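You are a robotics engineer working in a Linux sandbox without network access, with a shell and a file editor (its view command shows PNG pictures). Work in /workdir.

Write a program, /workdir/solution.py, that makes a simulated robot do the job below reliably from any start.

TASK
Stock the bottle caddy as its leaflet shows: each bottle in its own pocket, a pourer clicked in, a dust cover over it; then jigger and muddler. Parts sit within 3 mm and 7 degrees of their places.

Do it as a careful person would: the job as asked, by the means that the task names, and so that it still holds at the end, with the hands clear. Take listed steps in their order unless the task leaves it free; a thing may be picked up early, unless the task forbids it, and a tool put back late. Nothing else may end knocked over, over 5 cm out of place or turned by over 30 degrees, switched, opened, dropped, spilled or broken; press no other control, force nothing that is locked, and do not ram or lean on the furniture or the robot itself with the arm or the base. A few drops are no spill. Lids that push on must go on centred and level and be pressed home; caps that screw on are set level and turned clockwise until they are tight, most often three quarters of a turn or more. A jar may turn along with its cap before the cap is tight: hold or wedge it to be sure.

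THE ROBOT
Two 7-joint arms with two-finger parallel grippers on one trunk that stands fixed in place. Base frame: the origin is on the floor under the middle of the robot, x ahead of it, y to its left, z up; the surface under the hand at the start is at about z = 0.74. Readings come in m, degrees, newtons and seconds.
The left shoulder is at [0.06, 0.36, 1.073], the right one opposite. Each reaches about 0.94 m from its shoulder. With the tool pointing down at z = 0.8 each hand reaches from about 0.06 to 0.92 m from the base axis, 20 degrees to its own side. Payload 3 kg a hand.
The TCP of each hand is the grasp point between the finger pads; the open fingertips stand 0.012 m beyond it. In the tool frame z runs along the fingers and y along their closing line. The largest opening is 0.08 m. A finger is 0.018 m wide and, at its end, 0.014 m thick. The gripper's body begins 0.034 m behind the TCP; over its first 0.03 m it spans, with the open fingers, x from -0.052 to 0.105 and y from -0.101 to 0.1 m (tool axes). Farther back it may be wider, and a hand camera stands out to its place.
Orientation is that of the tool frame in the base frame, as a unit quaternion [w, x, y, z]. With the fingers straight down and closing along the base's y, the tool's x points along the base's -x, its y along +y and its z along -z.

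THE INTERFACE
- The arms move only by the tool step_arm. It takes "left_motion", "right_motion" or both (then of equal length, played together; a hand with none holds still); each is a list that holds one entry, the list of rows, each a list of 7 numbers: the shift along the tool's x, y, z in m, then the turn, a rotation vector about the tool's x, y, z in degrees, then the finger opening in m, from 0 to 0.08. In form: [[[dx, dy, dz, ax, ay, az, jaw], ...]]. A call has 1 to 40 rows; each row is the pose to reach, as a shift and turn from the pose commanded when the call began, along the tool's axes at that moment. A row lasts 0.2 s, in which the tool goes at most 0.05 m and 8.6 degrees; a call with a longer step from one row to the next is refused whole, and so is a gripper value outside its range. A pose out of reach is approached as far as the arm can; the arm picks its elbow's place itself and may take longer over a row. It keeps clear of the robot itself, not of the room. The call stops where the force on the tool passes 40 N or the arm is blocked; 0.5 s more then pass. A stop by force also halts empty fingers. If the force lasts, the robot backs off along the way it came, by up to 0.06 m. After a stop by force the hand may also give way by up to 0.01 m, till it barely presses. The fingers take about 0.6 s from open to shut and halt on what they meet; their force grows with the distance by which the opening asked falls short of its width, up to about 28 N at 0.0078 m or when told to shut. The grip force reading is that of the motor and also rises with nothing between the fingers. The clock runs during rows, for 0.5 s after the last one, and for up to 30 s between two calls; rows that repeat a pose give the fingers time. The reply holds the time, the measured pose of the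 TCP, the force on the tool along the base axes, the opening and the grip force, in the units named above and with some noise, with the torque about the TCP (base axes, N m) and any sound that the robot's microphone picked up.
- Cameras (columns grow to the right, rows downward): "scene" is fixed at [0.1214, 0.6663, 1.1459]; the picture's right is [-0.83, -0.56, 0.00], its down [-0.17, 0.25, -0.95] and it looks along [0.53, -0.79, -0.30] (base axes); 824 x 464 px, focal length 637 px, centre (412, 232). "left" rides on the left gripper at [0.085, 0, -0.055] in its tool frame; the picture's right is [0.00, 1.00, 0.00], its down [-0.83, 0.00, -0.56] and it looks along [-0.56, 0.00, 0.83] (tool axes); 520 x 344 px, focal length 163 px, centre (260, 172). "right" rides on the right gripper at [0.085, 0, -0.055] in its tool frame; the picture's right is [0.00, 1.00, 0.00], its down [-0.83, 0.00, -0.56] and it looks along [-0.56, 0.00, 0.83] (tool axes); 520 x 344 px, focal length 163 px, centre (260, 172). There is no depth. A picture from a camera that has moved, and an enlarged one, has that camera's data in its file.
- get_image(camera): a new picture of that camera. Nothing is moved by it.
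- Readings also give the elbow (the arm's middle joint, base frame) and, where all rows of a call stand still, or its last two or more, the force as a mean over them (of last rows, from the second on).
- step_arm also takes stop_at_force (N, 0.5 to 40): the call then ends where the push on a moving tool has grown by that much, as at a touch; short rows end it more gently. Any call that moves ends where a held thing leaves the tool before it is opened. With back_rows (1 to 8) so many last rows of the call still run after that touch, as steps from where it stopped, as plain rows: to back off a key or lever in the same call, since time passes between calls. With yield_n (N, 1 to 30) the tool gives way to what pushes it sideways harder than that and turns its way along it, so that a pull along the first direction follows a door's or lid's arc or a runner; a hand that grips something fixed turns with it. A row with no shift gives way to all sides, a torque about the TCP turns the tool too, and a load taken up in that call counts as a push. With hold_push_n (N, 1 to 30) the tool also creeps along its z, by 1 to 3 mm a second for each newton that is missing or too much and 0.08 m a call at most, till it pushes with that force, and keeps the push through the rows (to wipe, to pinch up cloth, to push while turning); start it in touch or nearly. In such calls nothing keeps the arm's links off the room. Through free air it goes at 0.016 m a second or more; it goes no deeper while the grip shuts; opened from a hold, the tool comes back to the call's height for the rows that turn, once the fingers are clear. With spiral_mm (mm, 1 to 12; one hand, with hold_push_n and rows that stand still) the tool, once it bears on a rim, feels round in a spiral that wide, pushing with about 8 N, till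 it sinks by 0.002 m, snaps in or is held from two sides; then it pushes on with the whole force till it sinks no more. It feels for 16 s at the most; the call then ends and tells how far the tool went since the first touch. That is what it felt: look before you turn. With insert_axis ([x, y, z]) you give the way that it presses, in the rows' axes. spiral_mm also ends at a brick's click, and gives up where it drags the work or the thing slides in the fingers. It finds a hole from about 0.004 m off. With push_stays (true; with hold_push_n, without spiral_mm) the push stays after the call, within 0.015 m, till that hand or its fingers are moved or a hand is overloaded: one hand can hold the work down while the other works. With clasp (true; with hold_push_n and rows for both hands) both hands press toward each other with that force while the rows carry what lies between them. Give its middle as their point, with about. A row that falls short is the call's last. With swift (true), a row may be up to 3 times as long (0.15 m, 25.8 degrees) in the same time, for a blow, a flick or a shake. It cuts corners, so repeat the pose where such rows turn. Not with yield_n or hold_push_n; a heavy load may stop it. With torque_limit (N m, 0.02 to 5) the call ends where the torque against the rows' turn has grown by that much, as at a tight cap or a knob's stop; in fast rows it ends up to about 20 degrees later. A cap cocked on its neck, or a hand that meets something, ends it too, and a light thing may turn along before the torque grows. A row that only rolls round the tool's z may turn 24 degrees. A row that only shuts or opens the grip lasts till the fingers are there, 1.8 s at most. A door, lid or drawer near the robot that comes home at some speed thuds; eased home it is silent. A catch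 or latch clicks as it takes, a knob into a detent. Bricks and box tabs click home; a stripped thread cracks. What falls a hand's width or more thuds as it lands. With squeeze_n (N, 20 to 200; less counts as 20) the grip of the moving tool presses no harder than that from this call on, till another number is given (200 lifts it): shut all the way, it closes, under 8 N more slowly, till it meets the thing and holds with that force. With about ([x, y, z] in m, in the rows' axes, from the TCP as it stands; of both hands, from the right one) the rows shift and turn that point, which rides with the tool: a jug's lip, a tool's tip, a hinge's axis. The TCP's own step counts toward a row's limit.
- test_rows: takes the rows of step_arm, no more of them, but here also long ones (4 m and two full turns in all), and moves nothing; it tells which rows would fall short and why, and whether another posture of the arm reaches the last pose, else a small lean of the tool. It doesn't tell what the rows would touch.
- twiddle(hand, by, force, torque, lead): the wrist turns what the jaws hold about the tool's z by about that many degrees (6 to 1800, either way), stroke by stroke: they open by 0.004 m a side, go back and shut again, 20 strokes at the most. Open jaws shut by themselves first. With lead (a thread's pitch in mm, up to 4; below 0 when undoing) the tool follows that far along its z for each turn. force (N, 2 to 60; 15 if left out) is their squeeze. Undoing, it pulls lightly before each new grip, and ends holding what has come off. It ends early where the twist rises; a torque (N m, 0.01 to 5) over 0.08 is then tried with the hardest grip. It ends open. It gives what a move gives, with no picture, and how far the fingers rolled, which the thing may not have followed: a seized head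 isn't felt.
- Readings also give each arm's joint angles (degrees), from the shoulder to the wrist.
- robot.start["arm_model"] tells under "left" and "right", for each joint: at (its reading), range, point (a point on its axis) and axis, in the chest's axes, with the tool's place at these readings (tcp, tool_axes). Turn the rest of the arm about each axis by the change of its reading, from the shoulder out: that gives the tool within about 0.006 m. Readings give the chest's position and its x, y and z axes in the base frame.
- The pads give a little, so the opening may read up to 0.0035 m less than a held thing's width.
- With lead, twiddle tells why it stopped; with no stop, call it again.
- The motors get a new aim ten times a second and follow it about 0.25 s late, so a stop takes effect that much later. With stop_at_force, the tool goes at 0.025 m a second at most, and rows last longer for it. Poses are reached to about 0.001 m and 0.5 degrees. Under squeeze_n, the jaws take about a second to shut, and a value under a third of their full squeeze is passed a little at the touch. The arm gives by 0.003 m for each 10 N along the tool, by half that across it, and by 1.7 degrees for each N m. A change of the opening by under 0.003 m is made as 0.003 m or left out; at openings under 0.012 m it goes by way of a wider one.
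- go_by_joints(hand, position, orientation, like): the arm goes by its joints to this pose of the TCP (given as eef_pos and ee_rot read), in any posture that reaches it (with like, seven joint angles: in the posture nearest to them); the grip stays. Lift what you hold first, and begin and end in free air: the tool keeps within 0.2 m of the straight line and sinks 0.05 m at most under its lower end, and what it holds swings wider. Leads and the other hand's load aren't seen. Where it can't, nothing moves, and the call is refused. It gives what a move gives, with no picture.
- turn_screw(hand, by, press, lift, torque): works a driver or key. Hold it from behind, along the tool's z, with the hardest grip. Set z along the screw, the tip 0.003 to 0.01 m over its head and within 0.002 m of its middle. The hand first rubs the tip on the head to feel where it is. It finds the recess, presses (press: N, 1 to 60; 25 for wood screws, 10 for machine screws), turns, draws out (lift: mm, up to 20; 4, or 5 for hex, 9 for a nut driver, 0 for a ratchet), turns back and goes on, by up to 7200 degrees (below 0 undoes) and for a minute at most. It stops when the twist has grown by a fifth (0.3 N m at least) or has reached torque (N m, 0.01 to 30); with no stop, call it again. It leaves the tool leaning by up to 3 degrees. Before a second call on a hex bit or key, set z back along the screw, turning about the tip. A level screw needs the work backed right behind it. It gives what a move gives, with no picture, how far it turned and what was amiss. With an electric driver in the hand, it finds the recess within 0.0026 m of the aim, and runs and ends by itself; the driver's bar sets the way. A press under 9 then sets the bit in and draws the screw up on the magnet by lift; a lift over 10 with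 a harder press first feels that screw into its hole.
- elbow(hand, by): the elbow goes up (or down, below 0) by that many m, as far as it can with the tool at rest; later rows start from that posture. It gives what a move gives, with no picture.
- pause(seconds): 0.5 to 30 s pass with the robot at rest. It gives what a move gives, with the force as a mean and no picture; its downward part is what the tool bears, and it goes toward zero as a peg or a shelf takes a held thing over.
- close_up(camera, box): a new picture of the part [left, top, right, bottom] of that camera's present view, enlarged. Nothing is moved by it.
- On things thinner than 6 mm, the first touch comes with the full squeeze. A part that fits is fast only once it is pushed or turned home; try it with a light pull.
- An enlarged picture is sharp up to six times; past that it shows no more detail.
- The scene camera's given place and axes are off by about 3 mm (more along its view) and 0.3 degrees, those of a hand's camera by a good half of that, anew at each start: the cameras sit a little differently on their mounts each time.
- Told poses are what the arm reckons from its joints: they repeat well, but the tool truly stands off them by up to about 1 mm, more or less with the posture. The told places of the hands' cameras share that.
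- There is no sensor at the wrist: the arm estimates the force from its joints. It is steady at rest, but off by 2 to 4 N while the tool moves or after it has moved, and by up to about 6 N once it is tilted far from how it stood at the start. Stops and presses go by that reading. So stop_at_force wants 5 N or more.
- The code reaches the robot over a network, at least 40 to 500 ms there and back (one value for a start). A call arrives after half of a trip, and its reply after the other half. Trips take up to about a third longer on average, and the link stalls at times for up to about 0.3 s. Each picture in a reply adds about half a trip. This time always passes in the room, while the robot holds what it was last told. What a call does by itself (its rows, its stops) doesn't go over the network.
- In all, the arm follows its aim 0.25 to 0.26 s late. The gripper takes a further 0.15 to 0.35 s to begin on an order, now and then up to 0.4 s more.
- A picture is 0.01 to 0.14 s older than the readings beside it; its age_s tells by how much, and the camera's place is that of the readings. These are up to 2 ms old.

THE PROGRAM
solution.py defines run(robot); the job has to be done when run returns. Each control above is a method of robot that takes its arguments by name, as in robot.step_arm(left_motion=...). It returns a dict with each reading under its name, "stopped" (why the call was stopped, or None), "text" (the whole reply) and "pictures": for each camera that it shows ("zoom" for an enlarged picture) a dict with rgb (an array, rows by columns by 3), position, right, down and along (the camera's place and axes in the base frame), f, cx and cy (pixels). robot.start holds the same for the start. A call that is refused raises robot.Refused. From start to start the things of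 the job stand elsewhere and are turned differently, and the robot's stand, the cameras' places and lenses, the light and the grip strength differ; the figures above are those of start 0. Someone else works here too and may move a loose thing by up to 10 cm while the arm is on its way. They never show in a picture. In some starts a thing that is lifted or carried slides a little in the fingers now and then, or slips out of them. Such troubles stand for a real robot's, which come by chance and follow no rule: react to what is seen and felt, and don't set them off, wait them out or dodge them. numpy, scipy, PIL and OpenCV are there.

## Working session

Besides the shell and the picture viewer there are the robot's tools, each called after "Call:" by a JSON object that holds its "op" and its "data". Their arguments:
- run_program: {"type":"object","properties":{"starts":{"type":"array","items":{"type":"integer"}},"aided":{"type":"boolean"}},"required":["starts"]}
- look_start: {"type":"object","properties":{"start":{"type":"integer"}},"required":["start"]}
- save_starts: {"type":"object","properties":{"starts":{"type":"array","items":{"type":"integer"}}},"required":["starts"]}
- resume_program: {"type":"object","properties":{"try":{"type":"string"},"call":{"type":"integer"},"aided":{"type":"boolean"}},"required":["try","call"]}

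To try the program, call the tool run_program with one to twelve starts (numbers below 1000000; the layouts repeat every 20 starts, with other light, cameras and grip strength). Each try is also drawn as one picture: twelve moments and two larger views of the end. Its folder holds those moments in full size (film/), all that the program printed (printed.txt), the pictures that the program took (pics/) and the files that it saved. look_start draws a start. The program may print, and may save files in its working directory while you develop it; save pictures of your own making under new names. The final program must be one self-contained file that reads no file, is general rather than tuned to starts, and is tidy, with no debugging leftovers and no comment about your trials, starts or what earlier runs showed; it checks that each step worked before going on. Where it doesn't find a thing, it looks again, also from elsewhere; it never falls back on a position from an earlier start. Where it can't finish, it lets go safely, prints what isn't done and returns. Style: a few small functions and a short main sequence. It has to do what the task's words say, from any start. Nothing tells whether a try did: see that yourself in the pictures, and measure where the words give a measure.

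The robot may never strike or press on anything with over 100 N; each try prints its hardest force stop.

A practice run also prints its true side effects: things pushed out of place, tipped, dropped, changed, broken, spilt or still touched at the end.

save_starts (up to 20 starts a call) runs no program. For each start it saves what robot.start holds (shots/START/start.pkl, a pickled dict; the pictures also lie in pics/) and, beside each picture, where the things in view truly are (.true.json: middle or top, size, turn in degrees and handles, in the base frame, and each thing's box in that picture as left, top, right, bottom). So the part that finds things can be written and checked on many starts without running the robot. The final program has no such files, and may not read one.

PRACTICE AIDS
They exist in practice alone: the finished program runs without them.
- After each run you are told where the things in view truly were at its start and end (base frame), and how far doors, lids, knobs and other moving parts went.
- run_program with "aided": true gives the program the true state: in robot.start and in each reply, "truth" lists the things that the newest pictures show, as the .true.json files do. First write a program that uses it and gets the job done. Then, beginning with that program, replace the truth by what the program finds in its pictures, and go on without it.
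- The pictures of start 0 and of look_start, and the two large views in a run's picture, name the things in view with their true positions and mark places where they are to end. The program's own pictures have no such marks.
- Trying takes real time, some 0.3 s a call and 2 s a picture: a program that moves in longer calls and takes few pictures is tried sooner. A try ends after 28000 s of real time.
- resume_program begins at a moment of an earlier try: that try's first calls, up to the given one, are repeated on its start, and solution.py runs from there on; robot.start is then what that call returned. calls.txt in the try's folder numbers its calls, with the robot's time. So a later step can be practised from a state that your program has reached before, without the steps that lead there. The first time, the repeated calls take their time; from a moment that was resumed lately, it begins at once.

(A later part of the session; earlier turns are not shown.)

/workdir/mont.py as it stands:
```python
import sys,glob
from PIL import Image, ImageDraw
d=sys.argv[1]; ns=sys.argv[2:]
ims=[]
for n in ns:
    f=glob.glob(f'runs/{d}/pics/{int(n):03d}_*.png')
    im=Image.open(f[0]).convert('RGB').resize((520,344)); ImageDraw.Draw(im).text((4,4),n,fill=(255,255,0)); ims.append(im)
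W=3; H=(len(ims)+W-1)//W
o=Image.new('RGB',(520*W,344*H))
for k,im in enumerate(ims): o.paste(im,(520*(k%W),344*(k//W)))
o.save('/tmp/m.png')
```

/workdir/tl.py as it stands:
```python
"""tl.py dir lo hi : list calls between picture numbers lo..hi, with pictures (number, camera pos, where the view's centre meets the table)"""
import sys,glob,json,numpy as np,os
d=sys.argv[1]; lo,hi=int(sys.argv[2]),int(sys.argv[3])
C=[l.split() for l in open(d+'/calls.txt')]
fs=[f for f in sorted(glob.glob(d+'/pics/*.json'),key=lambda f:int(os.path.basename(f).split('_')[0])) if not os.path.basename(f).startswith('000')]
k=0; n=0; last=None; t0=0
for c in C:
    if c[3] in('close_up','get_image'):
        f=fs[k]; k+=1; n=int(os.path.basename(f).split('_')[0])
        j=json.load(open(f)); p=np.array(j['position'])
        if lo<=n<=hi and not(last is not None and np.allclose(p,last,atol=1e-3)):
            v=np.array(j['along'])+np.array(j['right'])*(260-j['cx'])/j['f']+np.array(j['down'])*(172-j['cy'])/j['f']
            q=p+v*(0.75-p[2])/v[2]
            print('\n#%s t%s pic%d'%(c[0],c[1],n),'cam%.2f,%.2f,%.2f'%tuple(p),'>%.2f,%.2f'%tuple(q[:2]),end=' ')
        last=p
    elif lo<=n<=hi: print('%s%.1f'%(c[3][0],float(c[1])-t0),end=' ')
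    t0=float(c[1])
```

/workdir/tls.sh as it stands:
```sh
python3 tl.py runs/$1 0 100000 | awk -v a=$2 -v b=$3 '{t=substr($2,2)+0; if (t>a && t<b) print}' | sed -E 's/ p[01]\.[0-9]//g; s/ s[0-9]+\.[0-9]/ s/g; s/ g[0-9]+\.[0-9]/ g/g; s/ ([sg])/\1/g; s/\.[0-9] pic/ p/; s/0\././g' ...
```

Call:
{"op": "run_program", "data": {"starts": [425,426,427,428,429,430]}}

```text
start 425: the program ran to its end; ended at 1550 s after 859 calls; force stops 0; side effects: none; picture: runs/054_start425/film.png
truly, at the start (base frame, m): bottle caddy middle [0.533, -0.132, 0.765], turned -98.0 degrees; white rum bottle middle [0.393, 0.228, 0.82], turned 32.0 degrees; dust cover middle [0.392, -0.179, 0.77], turned 119.0 degrees; cacao liqueur bottle middle [0.396, 0.125, 0.82], turned 49.0 degrees; dust cover middle [0.358, -0.344, 0.77], turned -142.0 degrees; banana liqueur bottle middle [0.655, 0.212, 0.82], turned 125.0 degrees; dust cover middle [0.457, -0.474, 0.77], turned -26.0 degrees; blue curacao bottle middle [0.363, 0.024, 0.82], turned 147.0 degrees; dust cover middle [0.353, -0.476, 0.77], turned 104.0 degrees; brass jigger middle [0.508, 0.142, 0.777], turned -59.0 degrees; beech muddler middle [0.583, -0.371, 0.817], turned -86.0 degrees; pourer middle [0.319, -0.211, 0.752], turned -82.0 degrees; pourer middle [0.396, -0.407, 0.753], turned -167.0 degrees; pourer middle [0.637, -0.43, 0.752], turned 110.0 degrees; pourer middle [0.537, -0.479, 0.752], turned 179.0 degrees; pourer drying block middle [0.523, -0.375, 0.76], turned -86.0 degrees
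truly, at the end (base frame, m): bottle caddy middle [0.533, -0.132, 0.765], turned -98.0 degrees; white rum bottle middle [0.586, -0.027, 0.836], turned 24.0 degrees; dust cover middle [0.586, -0.028, 0.946], turned 104.0 degrees; cacao liqueur bottle middle [0.576, -0.101, 0.836], turned 102.0 degrees; dust cover middle [0.566, -0.174, 0.946], turned -166.0 degrees; banana liqueur bottle middle [0.566, -0.174, 0.836], turned -2.0 degrees; dust cover middle [0.576, -0.101, 0.946], turned 110.0 degrees; blue curacao bottle middle [0.557, -0.247, 0.836], turned 139.0 degrees; dust cover middle [0.557, -0.247, 0.946], turned 22.0 degrees; brass jigger middle [0.498, -0.053, 0.793], turned -68.0 degrees; beech muddler middle [0.479, -0.199, 0.824], turned -140.0 degrees; pourer middle [0.576, -0.101, 0.931], turned -96.0 degrees; pourer middle [0.586, -0.027, 0.931], turned -96.0 degrees; pourer middle [0.566, -0.174, 0.931], turned -98.0 degrees; charger sleeve middle [0.4, 0.42, 0.77], turned -90.0 degrees; white nozzle middle [0.39, 0.495, 0.751], turned -90.0 degrees

start 426: the program ran to its end; ended at 1535 s after 824 calls; force stops 0; side effects: none; picture: runs/054_start426/film.png
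truly, at the start (base frame, m): bottle caddy middle [0.522, -0.101, 0.765], turned -93.0 degrees; white rum bottle middle [0.54, 0.169, 0.82], turned 58.0 degrees; dust cover middle [0.388, -0.18, 0.77], turned -13.0 degrees; cacao liqueur bottle middle [0.457, 0.17, 0.82], turned 62.0 degrees; dust cover middle [0.391, -0.241, 0.77], turned -110.0 degrees; banana liqueur bottle middle [0.39, 0.008, 0.82], turned 8.0 degrees; dust cover middle [0.395, -0.087, 0.77], turned -90.0 degrees; blue curacao bottle middle [0.375, 0.206, 0.82], turned 145.0 degrees; dust cover middle [0.349, -0.472, 0.77], turned 33.0 degrees; brass jigger middle [0.643, 0.18, 0.777], turned -135.0 degrees; beech muddler middle [0.595, -0.365, 0.817], turned -90.0 degrees; pourer middle [0.427, -0.41, 0.752], turned 85.0 degrees; pourer middle [0.565, -0.289, 0.752], turned -175.0 degrees; pourer middle [0.324, -0.416, 0.752], turned -22.0 degrees; pourer middle [0.61, -0.461, 0.752], turned 43.0 degrees; pourer drying block middle [0.535, -0.365, 0.76], turned -90.0 degrees
truly, at the end (base frame, m): bottle caddy middle [0.522, -0.101, 0.765], turned -93.0 degrees; white rum bottle middle [0.566, 0.008, 0.836], turned 116.0 degrees; dust cover middle [0.559, -0.14, 0.946], turned -43.0 degrees; cacao liqueur bottle middle [0.562, -0.066, 0.836], turned 125.0 degrees; dust cover middle [0.554, -0.214, 0.946], turned -170.0 degrees; banana liqueur bottle middle [0.558, -0.14, 0.836], turned 65.0 degrees; dust cover middle [0.562, -0.066, 0.946], turned 180.0 degrees; blue curacao bottle middle [0.554, -0.214, 0.836], turned 141.0 degrees; dust cover middle [0.567, 0.009, 0.946], turned -161.0 degrees; brass jigger middle [0.48, -0.024, 0.793], turned -144.0 degrees; beech muddler middle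 [0.472, -0.173, 0.824], turned -93.0 degrees; pourer middle [0.558, -0.14, 0.931], turned -92.0 degrees; pourer middle [0.566, 0.008, 0.931], turned -94.0 degrees; charger sleeve middle [0.4, 0.42, 0.77], turned -90.0 degrees; white nozzle middle [0.39, 0.495, 0.751], turned -90.0 degrees; red nozzle middle [0.39, 0.56, 0.751], turned -90.0 degrees

start 427: the program ran to its end; ended at 1598 s after 813 calls; force stops 0; side effects: none; picture: runs/054_start427/film.png
truly, at the start (base frame, m): bottle caddy middle [0.745, -0.096, 0.765], turned -87.0 degrees; white rum bottle middle [0.771, 0.13, 0.82], turned 67.0 degrees; dust cover middle [0.622, -0.034, 0.77], turned 75.0 degrees; cacao liqueur bottle middle [0.587, -0.101, 0.82], turned -65.0 degrees; dust cover middle [0.615, -0.468, 0.77], turned -98.0 degrees; banana liqueur bottle middle [0.585, 0.071, 0.82], turned 58.0 degrees; dust cover middle [0.519, -0.345, 0.77], turned 27.0 degrees; blue curacao bottle middle [0.871, 0.237, 0.82], turned -4.0 degrees; dust cover middle [0.513, -0.276, 0.77], turned -33.0 degrees; brass jigger middle [0.602, -0.266, 0.777], turned 142.0 degrees; beech muddler middle [0.759, -0.372, 0.817], turned -88.0 degrees; pourer middle [0.823, -0.485, 0.753], turned -61.0 degrees; pourer middle [0.872, -0.37, 0.752], turned -148.0 degrees; pourer middle [0.529, -0.463, 0.752], turned -71.0 degrees; pourer middle [0.765, -0.479, 0.753], turned 123.0 degrees; cream charger middle [0.61, 0.33, 0.782], turned -90.0 degrees
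truly, at the end (base frame, m): bottle caddy middle [0.745, -0.096, 0.765], turned -87.0 degrees; white rum bottle middle [0.778, 0.017, 0.836], turned 10.0 degrees; dust cover middle [0.779, 0.017, 0.946], turned 44.0 degrees; cacao liqueur bottle middle [0.781, -0.057, 0.836], turned -110.0 degrees; dust cover middle [0.781, -0.057, 0.946], turned 6.0 degrees; banana liqueur bottle middle [0.784, -0.131, 0.836], turned 15.0 degrees; dust cover middle [0.784, -0.131, 0.946], turned -109.0 degrees; blue curacao bottle middle [0.787, -0.205, 0.836], turned 29.0 degrees; dust cover middle [0.787, -0.205, 0.946], turned -122.0 degrees; brass jigger middle [0.697, -0.024, 0.793], turned 144.0 degrees; beech muddler middle [0.703, -0.172, 0.824], turned -86.0 degrees; pourer middle [0.787, -0.205, 0.931], turned -87.0 degrees; pourer middle [0.781, -0.057, 0.931], turned -89.0 degrees; pourer middle [0.778, 0.017, 0.931], turned -88.0 degrees; pourer middle [0.784, -0.131, 0.931], turned -89.0 degrees

start 428: the program ran to its end; ended at 3469 s after 1981 calls; force stops 0; side effects: bc pourer on the floor; picture: runs/054_start428/film.png
truly, at the start (base frame, m): bottle caddy middle [0.803, -0.162, 0.765], turned -89.0 degrees; white rum bottle middle [0.968, 0.199, 0.82], turned -168.0 degrees; dust cover middle [0.67, -0.027, 0.77], turned 104.0 degrees; cacao liqueur bottle middle [0.709, 0.193, 0.82], turned -52.0 degrees; dust cover middle [0.638, -0.392, 0.77], turned -2.0 degrees; banana liqueur bottle middle [0.661, -0.138, 0.82], turned 10.0 degrees; dust cover middle [0.655, -0.512, 0.77], turned 76.0 degrees; blue curacao bottle middle [0.726, 0.053, 0.82], turned -152.0 degrees; dust cover middle [0.932, -0.444, 0.77], turned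 -141.0 degrees; brass jigger middle [0.607, 0.111, 0.777], turned -164.0 degrees; beech muddler middle [0.825, -0.41, 0.817], turned -97.0 degrees; pourer middle [0.625, -0.228, 0.752], turned 92.0 degrees; pourer middle [0.656, -0.483, 0.752], turned -95.0 degrees; pourer middle [0.836, -0.366, 0.762], turned -149.0 degrees; pourer middle [0.808, -0.514, 0.752], turned 66.0 degrees; pourer drying block middle [0.765, -0.403, 0.76], turned -97.0 degrees
truly, at the end (base frame, m): bottle caddy middle [0.803, -0.162, 0.765], turned -89.0 degrees; white rum bottle middle [0.84, -0.05, 0.836], turned 84.0 degrees; dust cover middle [0.67, -0.027, 0.77], turned 104.0 degrees; cacao liqueur bottle middle [0.842, -0.124, 0.836], turned -112.0 degrees; dust cover middle [0.791, 0.104, 0.77], turned 58.0 degrees; banana liqueur bottle middle [0.842, -0.199, 0.836], turned 8.0 degrees; dust cover middle [0.831, 0.041, 0.77], turned -180.0 degrees; blue curacao bottle middle [0.842, -0.273, 0.836], turned -107.0 degrees; dust cover middle [0.932, -0.444, 0.77], turned -141.0 degrees; brass jigger middle [0.607, 0.111, 0.777], turned -164.0 degrees; beech muddler middle [0.829, -0.416, 0.817], turned -97.0 degrees; pourer middle [0.842, -0.199, 0.931], turned -89.0 degrees; pourer middle [0.842, -0.124, 0.931], turned -89.0 degrees; pourer middle [0.84, -0.05, 0.931], turned -91.0 degrees; pourer middle [0.394, 0.061, 0.013], turned 173.0 degrees
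Stopped: no pourer is to be seen. Not done: pourer for the curacao, cover for the rum, cover for the cacao, cover for the banana, cover for the curacao, jigger, muddler.

start 429: the program ran to its end; ended at 1466 s after 737 calls; force stops 0; side effects: none; picture: runs/054_start429/film.png
truly, at the start (base frame, m): bottle caddy middle [0.641, -0.209, 0.765], turned -88.0 degrees; white rum bottle middle [0.529, 0.119, 0.82], turned -129.0 degrees; dust cover middle [0.506, -0.522, 0.77], turned -114.0 degrees; cacao liqueur bottle middle [0.631, 0.142, 0.82], turned 89.0 degrees; dust cover middle [0.516, -0.258, 0.77], turned -7.0 degrees; banana liqueur bottle middle [0.712, 0.148, 0.82], turned 85.0 degrees; dust cover middle [0.565, -0.569, 0.77], turned -162.0 degrees; blue curacao bottle middle [0.634, 0.04, 0.82], turned 10.0 degrees; dust cover middle [0.516, -0.194, 0.77], turned 161.0 degrees; brass jigger middle [0.436, -0.283, 0.777], turned -60.0 degrees; beech muddler middle [0.695, -0.465, 0.817], turned -90.0 degrees; pourer middle [0.48, -0.383, 0.752], turned 54.0 degrees; pourer middle [0.531, -0.396, 0.752], turned 95.0 degrees; pourer middle [0.42, -0.411, 0.752], turned 65.0 degrees; pourer middle [0.715, -0.572, 0.752], turned 121.0 degrees; caddy leaflet middle [0.839, -0.164, 0.873], turned -92.0 degrees
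truly, at the end (base frame, m): bottle caddy middle [0.641, -0.209, 0.765], turned -88.0 degrees; white rum bottle middle [0.677, -0.096, 0.836], turned -128.0 degrees; cacao liqueur bottle middle [0.678, -0.171, 0.836], turned 105.0 degrees; dust cover middle [0.678, -0.17, 0.946], turned 67.0 degrees; banana liqueur bottle middle [0.681, -0.245, 0.836], turned -64.0 degrees; dust cover middle [0.677, -0.096, 0.946], turned -102.0 degrees; blue curacao bottle middle [0.682, -0.319, 0.836], turned 12.0 degrees; dust cover middle [0.681, -0.245, 0.946], turned -64.0 degrees; brass jigger middle [0.595, -0.136, 0.793], turned 91.0 degrees; beech muddler middle [0.597, -0.284, 0.824], turned -89.0 degrees; pourer middle [0.681, -0.245, 0.931], turned -89.0 degrees; pourer middle [0.678, -0.171, 0.931], turned -88.0 degrees; pourer middle [0.677, -0.096, 0.931], turned -87.0 degrees; red nozzle middle [0.49, 0.46, 0.751], turned -90.0 degrees

start 430: the program ran to its end; ended at 1986 s after 1007 calls; force stops 0; side effects: none; picture: runs/054_start430/film.png
truly, at the start (base frame, m): bottle caddy middle [0.692, -0.16, 0.765], turned -90.0 degrees; white rum bottle middle [0.567, 0.042, 0.82], turned 46.0 degrees; dust cover middle [0.479, -0.283, 0.77], turned 92.0 degrees; cacao liqueur bottle middle [0.71, 0.053, 0.82], turned 70.0 degrees; dust cover middle [0.529, -0.459, 0.77], turned 116.0 degrees; banana liqueur bottle middle [0.566, -0.187, 0.82], turned -20.0 degrees; dust cover middle [0.539, -0.089, 0.77], turned 72.0 degrees; blue curacao bottle middle [0.695, 0.168, 0.82], turned 77.0 degrees; dust cover middle [0.652, -0.53, 0.77], turned 151.0 degrees; brass jigger middle [0.572, 0.13, 0.777], turned -68.0 degrees; beech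 muddler middle [0.744, -0.408, 0.817], turned -78.0 degrees; pourer middle [0.473, -0.523, 0.752], turned 94.0 degrees; pourer middle [0.541, -0.35, 0.752], turned -58.0 degrees; pourer middle [0.738, -0.498, 0.752], turned 143.0 degrees; pourer middle [0.58, -0.277, 0.752], turned 1.0 degrees; cream charger middle [0.6, 0.28, 0.782], turned -90.0 degrees
truly, at the end (base frame, m): bottle caddy middle [0.692, -0.16, 0.765], turned -90.0 degrees; white rum bottle middle [0.731, -0.049, 0.836], turned 47.0 degrees; dust cover middle [0.731, -0.198, 0.946], turned 91.0 degrees; cacao liqueur bottle middle [0.731, -0.123, 0.836], turned 160.0 degrees; dust cover middle [0.731, -0.123, 0.946], turned 40.0 degrees; banana liqueur bottle middle [0.731, -0.197, 0.836], turned -22.0 degrees; dust cover middle [0.731, -0.049, 0.946], turned 29.0 degrees; blue curacao bottle middle [0.731, -0.271, 0.836], turned 91.0 degrees; dust cover middle [0.731, -0.271, 0.946], turned 0.0 degrees; brass jigger middle [0.647, -0.085, 0.793], turned -68.0 degrees; beech muddler middle [0.647, -0.234, 0.824], turned -107.0 degrees; pourer middle [0.731, -0.197, 0.931], turned -88.0 degrees; pourer middle [0.731, -0.123, 0.931], turned -90.0 degrees; pourer middle [0.731, -0.271, 0.931], turned -89.0 degrees; pourer middle [0.731, -0.049, 0.931], turned -89.0 degrees
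```

```bash
cd /workdir; export OMP_NUM_THREADS=1; python3 t60.py "{'054_start429':(.641,-.209,-88)}"; sh tls.sh 054_start429 950 1500 | head -40; echo; sh tls.sh 054_start428 300 1500 | head -70
```

```text
054_start429
   banana 023:0.01/0.00/2
   cacao 070:0.01/0.16/1 159:0.36/0.80/2
   rum 086:0.01/0.50/2 132:0.31/0.52/3
   curacao 188:0.35/0.80/2
   cover 212:-0.00/0.00/0 283:0.10/0.00/1 287:0.11/0.00/1 302:0.10/0.00/1 306:0.09/0.00/2 322:0.07/0.00/1 326:0.10/0.00/1 393:0.14/0.00/1 397:0.09/0.00/2 411:0.09/0.00/1 416:0.07/0.00/1 431:0.08/0.00/1 435:0.08/0.00/1 471:0.14/0.00/1 475:0.10/0.00/2 490:0.13/0.00/1 494:0.08/0.00/1 509:0.13/0.00/1 513:0.08/0.00/1 535:0.16/0.00/1 546:0.20/0.00/1 550:0.19/0.00/1 563:0.11/0.00/1 567:0.16/0.00/2 583:0.12/0.00/1 587:0.21/0.00/2 649:0.39/0.75/4 678:0.36/0.71/2 705:0.39/0.74/3 732:0.44/0.75/3
   jigger 763:0.36/0.75/1
   muddler 791:0.30/0.78/3
#468 t953 p519 cam.38,-.49,.87 >.41,-.42s 
#471 t958 p522 cam.38,-.50,.81 >.41,-.43sssssssgggs 
#484 t984 p535 cam.68,-.32,1.09 >.70,-.30sssssgg 
#542 t1092 p595 cam.42,-.52,.94 >.52,-.52s 
#545 t1097 p598 cam.42,-.52,.88 >.53,-.52ssgs 
#551 t1105 p604 cam.43,-.56,1.07 >.45,-.58sggs 
#560 t1114 p614 cam.55,-.60,1.06 >.44,-.61ssggggss 
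#573 t1139 p627 cam.59,-.49,.94 >.56,-.58s 
#576 t1144 p630 cam.59,-.49,.88 >.56,-.59sssssssgs 
#594 t1176 p649 cam.62,-.04,1.05 >.80,-.21ssggs 
#601 t1198 p656 cam.47,-.33,.94 >.52,-.25s 
#604 t1203 p659 cam.48,-.33,.88 >.52,-.24sssssssgg 
#622 t1234 p678 cam.74,-.23,1.05 >.56,-.05ssgs 
#628 t1250 p684 cam.60,-.19,.94 >.51,-.19s 
#631 t1256 p687 cam.60,-.19,.88 >.50,-.19sssssgggg 
#649 t1290 p705 cam.62,-.19,1.05 >.80,-.36ssgs 
#655 t1306 p712 cam.39,-.47,.96 >.47,-.49s 
#658 t1311 p715 cam.39,-.47,.90 >.48,-.49sssssssg 
#668 t1330 p725 cam.64,-.27,1.12 >.88,-.51ssss 
#675 t1341 p732 cam.64,-.27,1.07 >.77,-.40ssgggg 
#683 t1357 p740 cam.53,-.26,.94 >.42,-.28s 
#686 t1363 p743 cam.53,-.26,.88 >.41,-.29ssssssgggs 
#698 t1391 p756 cam.50,-.11,.90 >.71,-.17ssss 
#705 t1401 p763 cam.50,-.11,.90 >.63,-.15ssgggg 
#713 t1416 p771 cam.61,-.47,1.03 >.73,-.46s 
#716 t1422 p774 cam.61,-.46,.97 >.76,-.46sssssgs 
#725 t1445 p783 cam.51,-.29,1.00 >.78,-.28ssss 
#732 t1456 p791 cam.52,-.29,.97 >.66,-.28 p2.0sgg 

#185 t304 p215 cam.77,-.34,1.00 >1.00,-.12ssss 
#192 t314 p223 cam.77,-.34,.98 >.90,-.21ssggggs 
#201 t334 p233 cam.87,.20,.94 >1.19,.20s 
#204 t338 p236 cam.87,.20,.88 >1.29,.21ssssssggssss 
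#218 t370 p252 cam.76,.21,.88 >1.06,-.07s 
#221 t375 p255 cam.76,.21,.94 >.99,-.01ssgggs 
#229 t388 p263 cam.74,.12,.97 >.96,.17s 
#232 t393 p267 cam.74,.12,.91 >.96,.17sssssggs 
#242 t414 p278 cam.79,.03,.95 >1.11,-.50ssss 
#249 t424 p285 cam.79,.04,.92 >.92,-.18ssggggs 
#258 t442 p295 cam.62,-.20,.96 >.62,-.23s 
#261 t447 p298 cam.62,-.20,.90 >.62,-.23sg 
#265 t454 p302 cam.60,-.14,1.06 >.56,-.29g 
#271 t458 p308 cam.52,-.23,1.01 >.73,-.45sgggggs 
#283 t478 p321 cam.71,-.01,.94 >.64,.03s 
#286 t483 p324 cam.71,-.01,.88 >.65,.03sssssssgg 
#297 t504 p336 cam.80,.02,.92 >.70,.19sssssgggg 
#309 t525 p349 cam.74,-.02,1.01 >1.06,-.11sggs 
#315 t535 p355 cam.79,-.14,1.01 >.96,.16ssgggsssssssgg 
#331 t570 p372 cam.79,-.14,1.01 >.96,.15sggs 
#337 t579 p379 cam.74,-.02,1.01 >1.06,-.12ssggssssssssgs 
#353 t605 p396 cam.79,-.14,1.01 >.96,.16sggs 
#359 t614 p402 cam.74,-.02,1.01 >1.07,-.11ssgssssssssgssggs 
#380 t644 p424 cam.79,-.14,1.01 >.96,.16ssgggsssssssssgs 
#398 t673 p443 cam.74,-.02,1.01 >1.07,-.12sggs 
#404 t682 p449 cam.79,-.14,1.01 >.96,.16sggs 
#410 t722 p456 cam.68,-.41,.97 >.63,-.38s 
#413 t727 p459 cam.68,-.41,.91 >.62,-.38sssssssgssss 
#427 t760 p474 cam.83,.13,.91 >.78,.10s 
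#430 t765 p477 cam.83,.13,.97 >.78,.10ssggs 
#437 t780 p484 cam.60,-.41,.89 >.62,-.34s 
#440 t785 p487 cam.60,-.41,.83 >.62,-.34sssssssggg 
#454 t810 p502 cam.37,.34,1.26 >.71,.33gg 
#458 t815 p506 cam.37,-.24,1.27 >.72,-.24g 
#466 t832 p514 cam.72,-.34,1.09 >.88,-.48g 
#486 t852 p535 cam.72,.14,1.12 >.79,.12g 
#503 t902 p553 cam.65,-.53,1.00 >.66,-.51s 
#506 t906 p556 cam.64,-.53,.94 >.66,-.51sssssssgssss 
#520 t941 p571 cam.84,.04,.94 >.82,.05s 
#523 t946 p574 cam.84,.04,1.00 >.82,.05ssggss 
#531 t968 p582 cam.56,-.48,.87 >.64,-.48s 
#534 t973 p585 cam.56,-.48,.81 >.63,-.48sssssssgg 
#545 t992 p597 cam.83,-.12,1.08 >.87,-.12sssssgg 
#555 t1007 p607 cam.74,-.12,1.01 >1.08,-.13sggs 
#561 t1015 p613 cam.81,-.22,1.01 >.90,.10ssggsssssssgs 
#576 t1045 p629 cam.81,-.22,1.01 >.90,.10sggs 
#582 t1054 p635 cam.74,-.10,1.01 >1.07,-.19ssggssssssssgs 
#598 t1081 p651 cam.74,-.12,1.01 >1.07,-.13sggs 
#604 t1090 p657 cam.81,-.22,1.01 >.91,.11ssgsssssssssgssggs 
#626 t1125 p680 cam.74,-.10,1.01 >1.07,-.19sgggss 
#634 t1170 p689 cam.78,-.57,.92 >.80,-.52s 
#637 t1174 p692 cam.78,-.57,.86 >.80,-.52ssssssgggssggg 
#655 t1207 p710 cam.36,.34,1.26 >.70,.34gg 
#659 t1213 p714 cam.38,-.25,1.24 >.71,-.25g 
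#662 t1226 p718 cam.58,-.43,1.09 >.62,-.46g 
#667 t1231 p723 cam.72,-.34,1.09 >.79,-.54g 
#688 t1250 p744 cam.71,.14,1.12 >.77,.12g 
#704 t1299 p761 cam.74,-.43,.97 >.80,-.51sgs 
#709 t1305 p766 cam.83,-.42,1.01 >.81,-.51sg 
#723 t1367 p781 cam.75,-.26,.94 >.76,-.35s 
#726 t1371 p784 cam.75,-.26,.88 >.76,-.35sssssgggggssss p4.6 
#742 t1415 p800 cam.82,.10,.87 >.75,.05s 
#745 t1419 p803 cam.82,.10,.93 >.75,.05ssggggs 
#754 t1439 p813 cam.66,.03,.89 >.73,.03s 
#757 t1443 p816 cam.66,.03,.83 >.73,.03sssssggs 
#767 t1464 p826 cam.81,-.19,1.08 >.95,-.22sssssgg 
```

View /workdir/runs/054_start429/film.png

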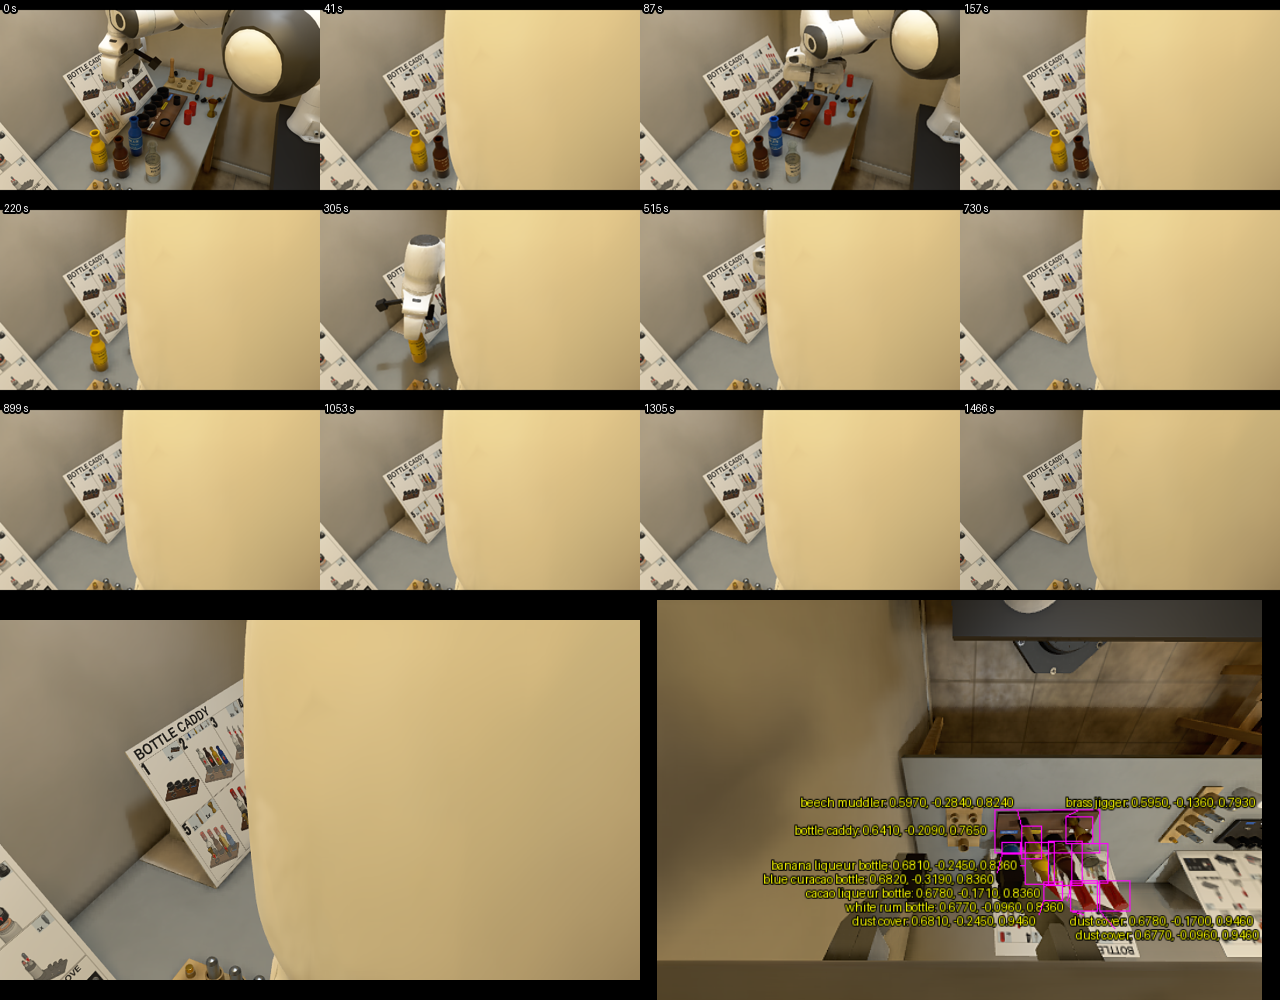

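```bash
cd /workdir; python3 tl.py runs/054_start428 484 503; echo; python3 tl.py runs/054_start428 689 711; echo; python3 mont.py 054_start429 587 732 791; cp /tmp/m.png /tmp/m1.png; python3 mont.py 054_start428 506 692 714; python3 -c "
from PIL import Image
a,b=Image.open('/tmp/m1.png'),Image.open('/tmp/m.png'); o=Image.new('RGB',(a.width,a.height*2)); o.paste(a,(0,0)); o.paste(b,(0,a.height)); o.save('/tmp/m.png')"
for d in runs/053_start4* runs/054_start4*; do echo $d resurveys $(( $(grep -c get_image $d/calls.txt)/2 - 1 )); python3 tl.py $d 20 100000 | grep -B1 -E "cam0\.3[4-9],0\.3[0-9],1\.2[3-8]" | grep -v -E "cam0\.3[4-9],0\.3[0-9],1\.2[3-8]|^--" | cut -c1-190; done
```

```text
#437 t780.7 pic484 cam0.60,-0.41,0.89 >0.62,-0.34 s3.4 p1.1 
#440 t785.3 pic487 cam0.60,-0.41,0.83 >0.62,-0.34 s2.3 s2.8 s1.6 s2.0 s1.3 s1.9 p1.6 p1.6 s1.6 g2.1 g2.1 g2.6 p1.1 
#454 t810.0 pic502 cam0.37,0.34,1.26 >0.71,0.33 g2.7 g1.8 p1.1 

#634 t1170.2 pic689 cam0.78,-0.57,0.92 >0.80,-0.52 s3.4 p1.1 
#637 t1174.8 pic692 cam0.78,-0.57,0.86 >0.80,-0.52 s1.7 s3.0 s1.6 s2.0 s2.9 s0.9 g1.8 g1.8 g1.8 s3.3 p1.6 p1.6 s1.2 g1.9 g1.9 g2.6 p1.1 
#655 t1207.6 pic710 cam0.36,0.34,1.26 >0.70,0.34 g2.7 g2.0 p1.1 
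runs/053_start417 resurveys 2
#469 t949.6 pic520 cam0.70,0.11,0.88 >0.65,0.11 s1.9 s2.9 s1.7 s2.2 s2.8 g2.1 g2.0 s7.3 s1.9 p1.7 p1.8 s2.5 g2.4 g1.7 p1.2 
#532 t1063.6 pic585 cam0.63,0.12,0.90 >0.64,0.15 s1.6 s3.2 s1.9 s2.1 s2.8 p1.7 p1.7 g2.6 p1.2 
runs/053_start420 resurveys 0
runs/053_start421 resurveys 0
runs/053_start422 resurveys 2
#585 t1083.7 pic640 cam0.58,0.23,0.89 >0.64,0.18 p2.3 s1.6 g3.2 g2.5 g2.0 p1.1 
#716 t1297.0 pic774 cam0.46,-0.10,0.88 >0.46,-0.20 s0.9 s3.0 s2.1 s2.0 s1.9 p1.5 p1.6 s1.7 g1.9 g2.0 p1.3 
runs/053_start423 resurveys 0
runs/053_start424 resurveys 0
runs/054_start425 resurveys 1
#518 t935.2 pic570 cam0.48,-0.40,0.86 >0.54,-0.48 s1.8 s3.0 s1.7 s2.0 s1.5 s1.7 p1.6 p1.6 s1.1 s0.8 g1.6 g1.7 g2.6 p1.1 
runs/054_start426 resurveys 0
runs/054_start427 resurveys 0
runs/054_start428 resurveys 4
#440 t785.3 pic487 cam0.60,-0.41,0.83 >0.62,-0.34 s2.3 s2.8 s1.6 s2.0 s1.3 s1.9 p1.6 p1.6 s1.6 g2.1 g2.1 g2.6 p1.1 
#637 t1174.8 pic692 cam0.78,-0.57,0.86 >0.80,-0.52 s1.7 s3.0 s1.6 s2.0 s2.9 s0.9 g1.8 g1.8 g1.8 s3.3 p1.6 p1.6 s1.2 g1.9 g1.9 g2.6 p1.1 
#1194 t2123.6 pic1260 cam0.60,0.17,1.07 >0.59,0.19 p19.4 p1.6 g1.8 g1.5 p1.1 
#1599 t2817.9 pic1670 cam0.60,0.17,1.06 >0.59,0.19 p24.1 p1.6 g1.7 g1.6 p1.1 
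runs/054_start429 resurveys 0
runs/054_start430 resurveys 3
#303 t598.0 pic342 cam0.54,-0.44,0.88 >0.52,-0.38 s2.8 s3.2 s1.7 s2.1 s1.3 s2.1 s3.3 g2.2 g2.2 s8.9 p1.7 p1.7 s2.6 g2.8 g2.4 g2.8 p1.3 
#443 t897.1 pic490 cam0.47,-0.43,0.86 >0.47,-0.52 s2.2 s3.2 s1.7 s2.2 s1.6 s2.9 s2.7 g2.3 g2.2 g2.3 s6.3 p1.7 p1.7 s1.8 g2.7 g2.5 g2.2 p1.3 
#701 t1406.7 pic756 cam0.73,0.06,0.95 >0.69,0.10 p2.8 s1.8 g2.6 g2.4 g2.0 p1.3 
```

View /tmp/m.png

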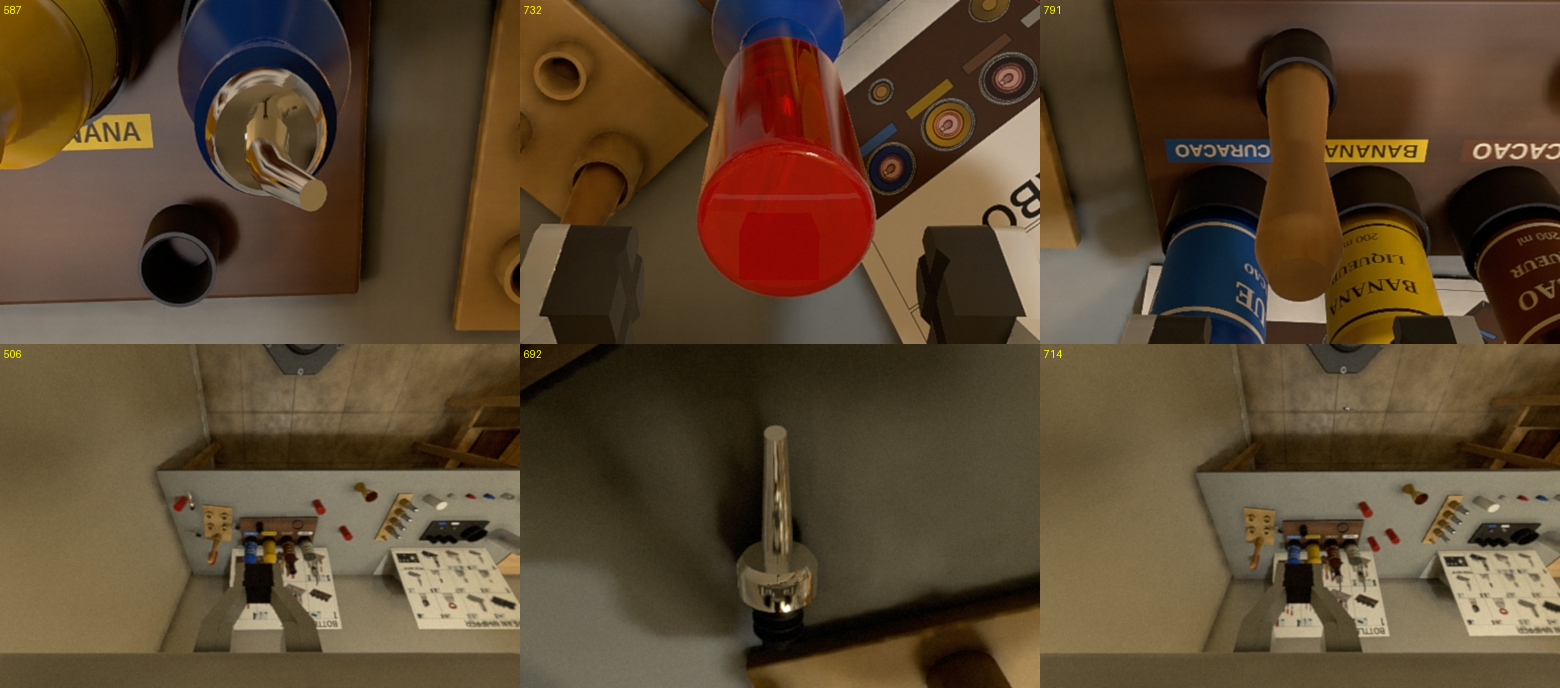

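```bash
cd /workdir; cmp solution.py runs/054_start430/solution.py && echo "same as last run"; grep -n -i -E "open\(|pickle|note\(|DEV|truth|imwrite|\.save|print\(|start [0-9]|trial" solution.py; head -30 solution.py; wc -l solution.py
```

```text
same as last run
1700:    print("Not done: bringing the hands clear.")
1727:        print(f"Stopped: {trouble}. Not done: {rest or 'the whole job'}.")
"""Stocks the bottle caddy: bottles, pourers, dust covers, then jigger and muddler.

Lengths are in m (shape tables in mm), angles in degrees, poses are 4 x 4 matrices in the base frame.
A thing's pose has its origin in the middle of its foot and its z along its axis.
"""
import collections
import contextlib
import copy
import itertools

import cv2
import numpy as np
from numpy.linalg import inv
from scipy.spatial.transform import Rotation

TABLE = 0.74
X, Y, Z = np.eye(3)


class Trouble(Exception):
    """A step did not go as planned."""


class Missing(Trouble):
    """A thing is not to be seen anywhere on the table."""


def shift(x, y=None, z=None):
    """A move by a vector or by three numbers; an array of vectors gives an array of poses."""
    vectors = np.asarray(x if y is None else (x, y, z))
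1728 solution.py
```

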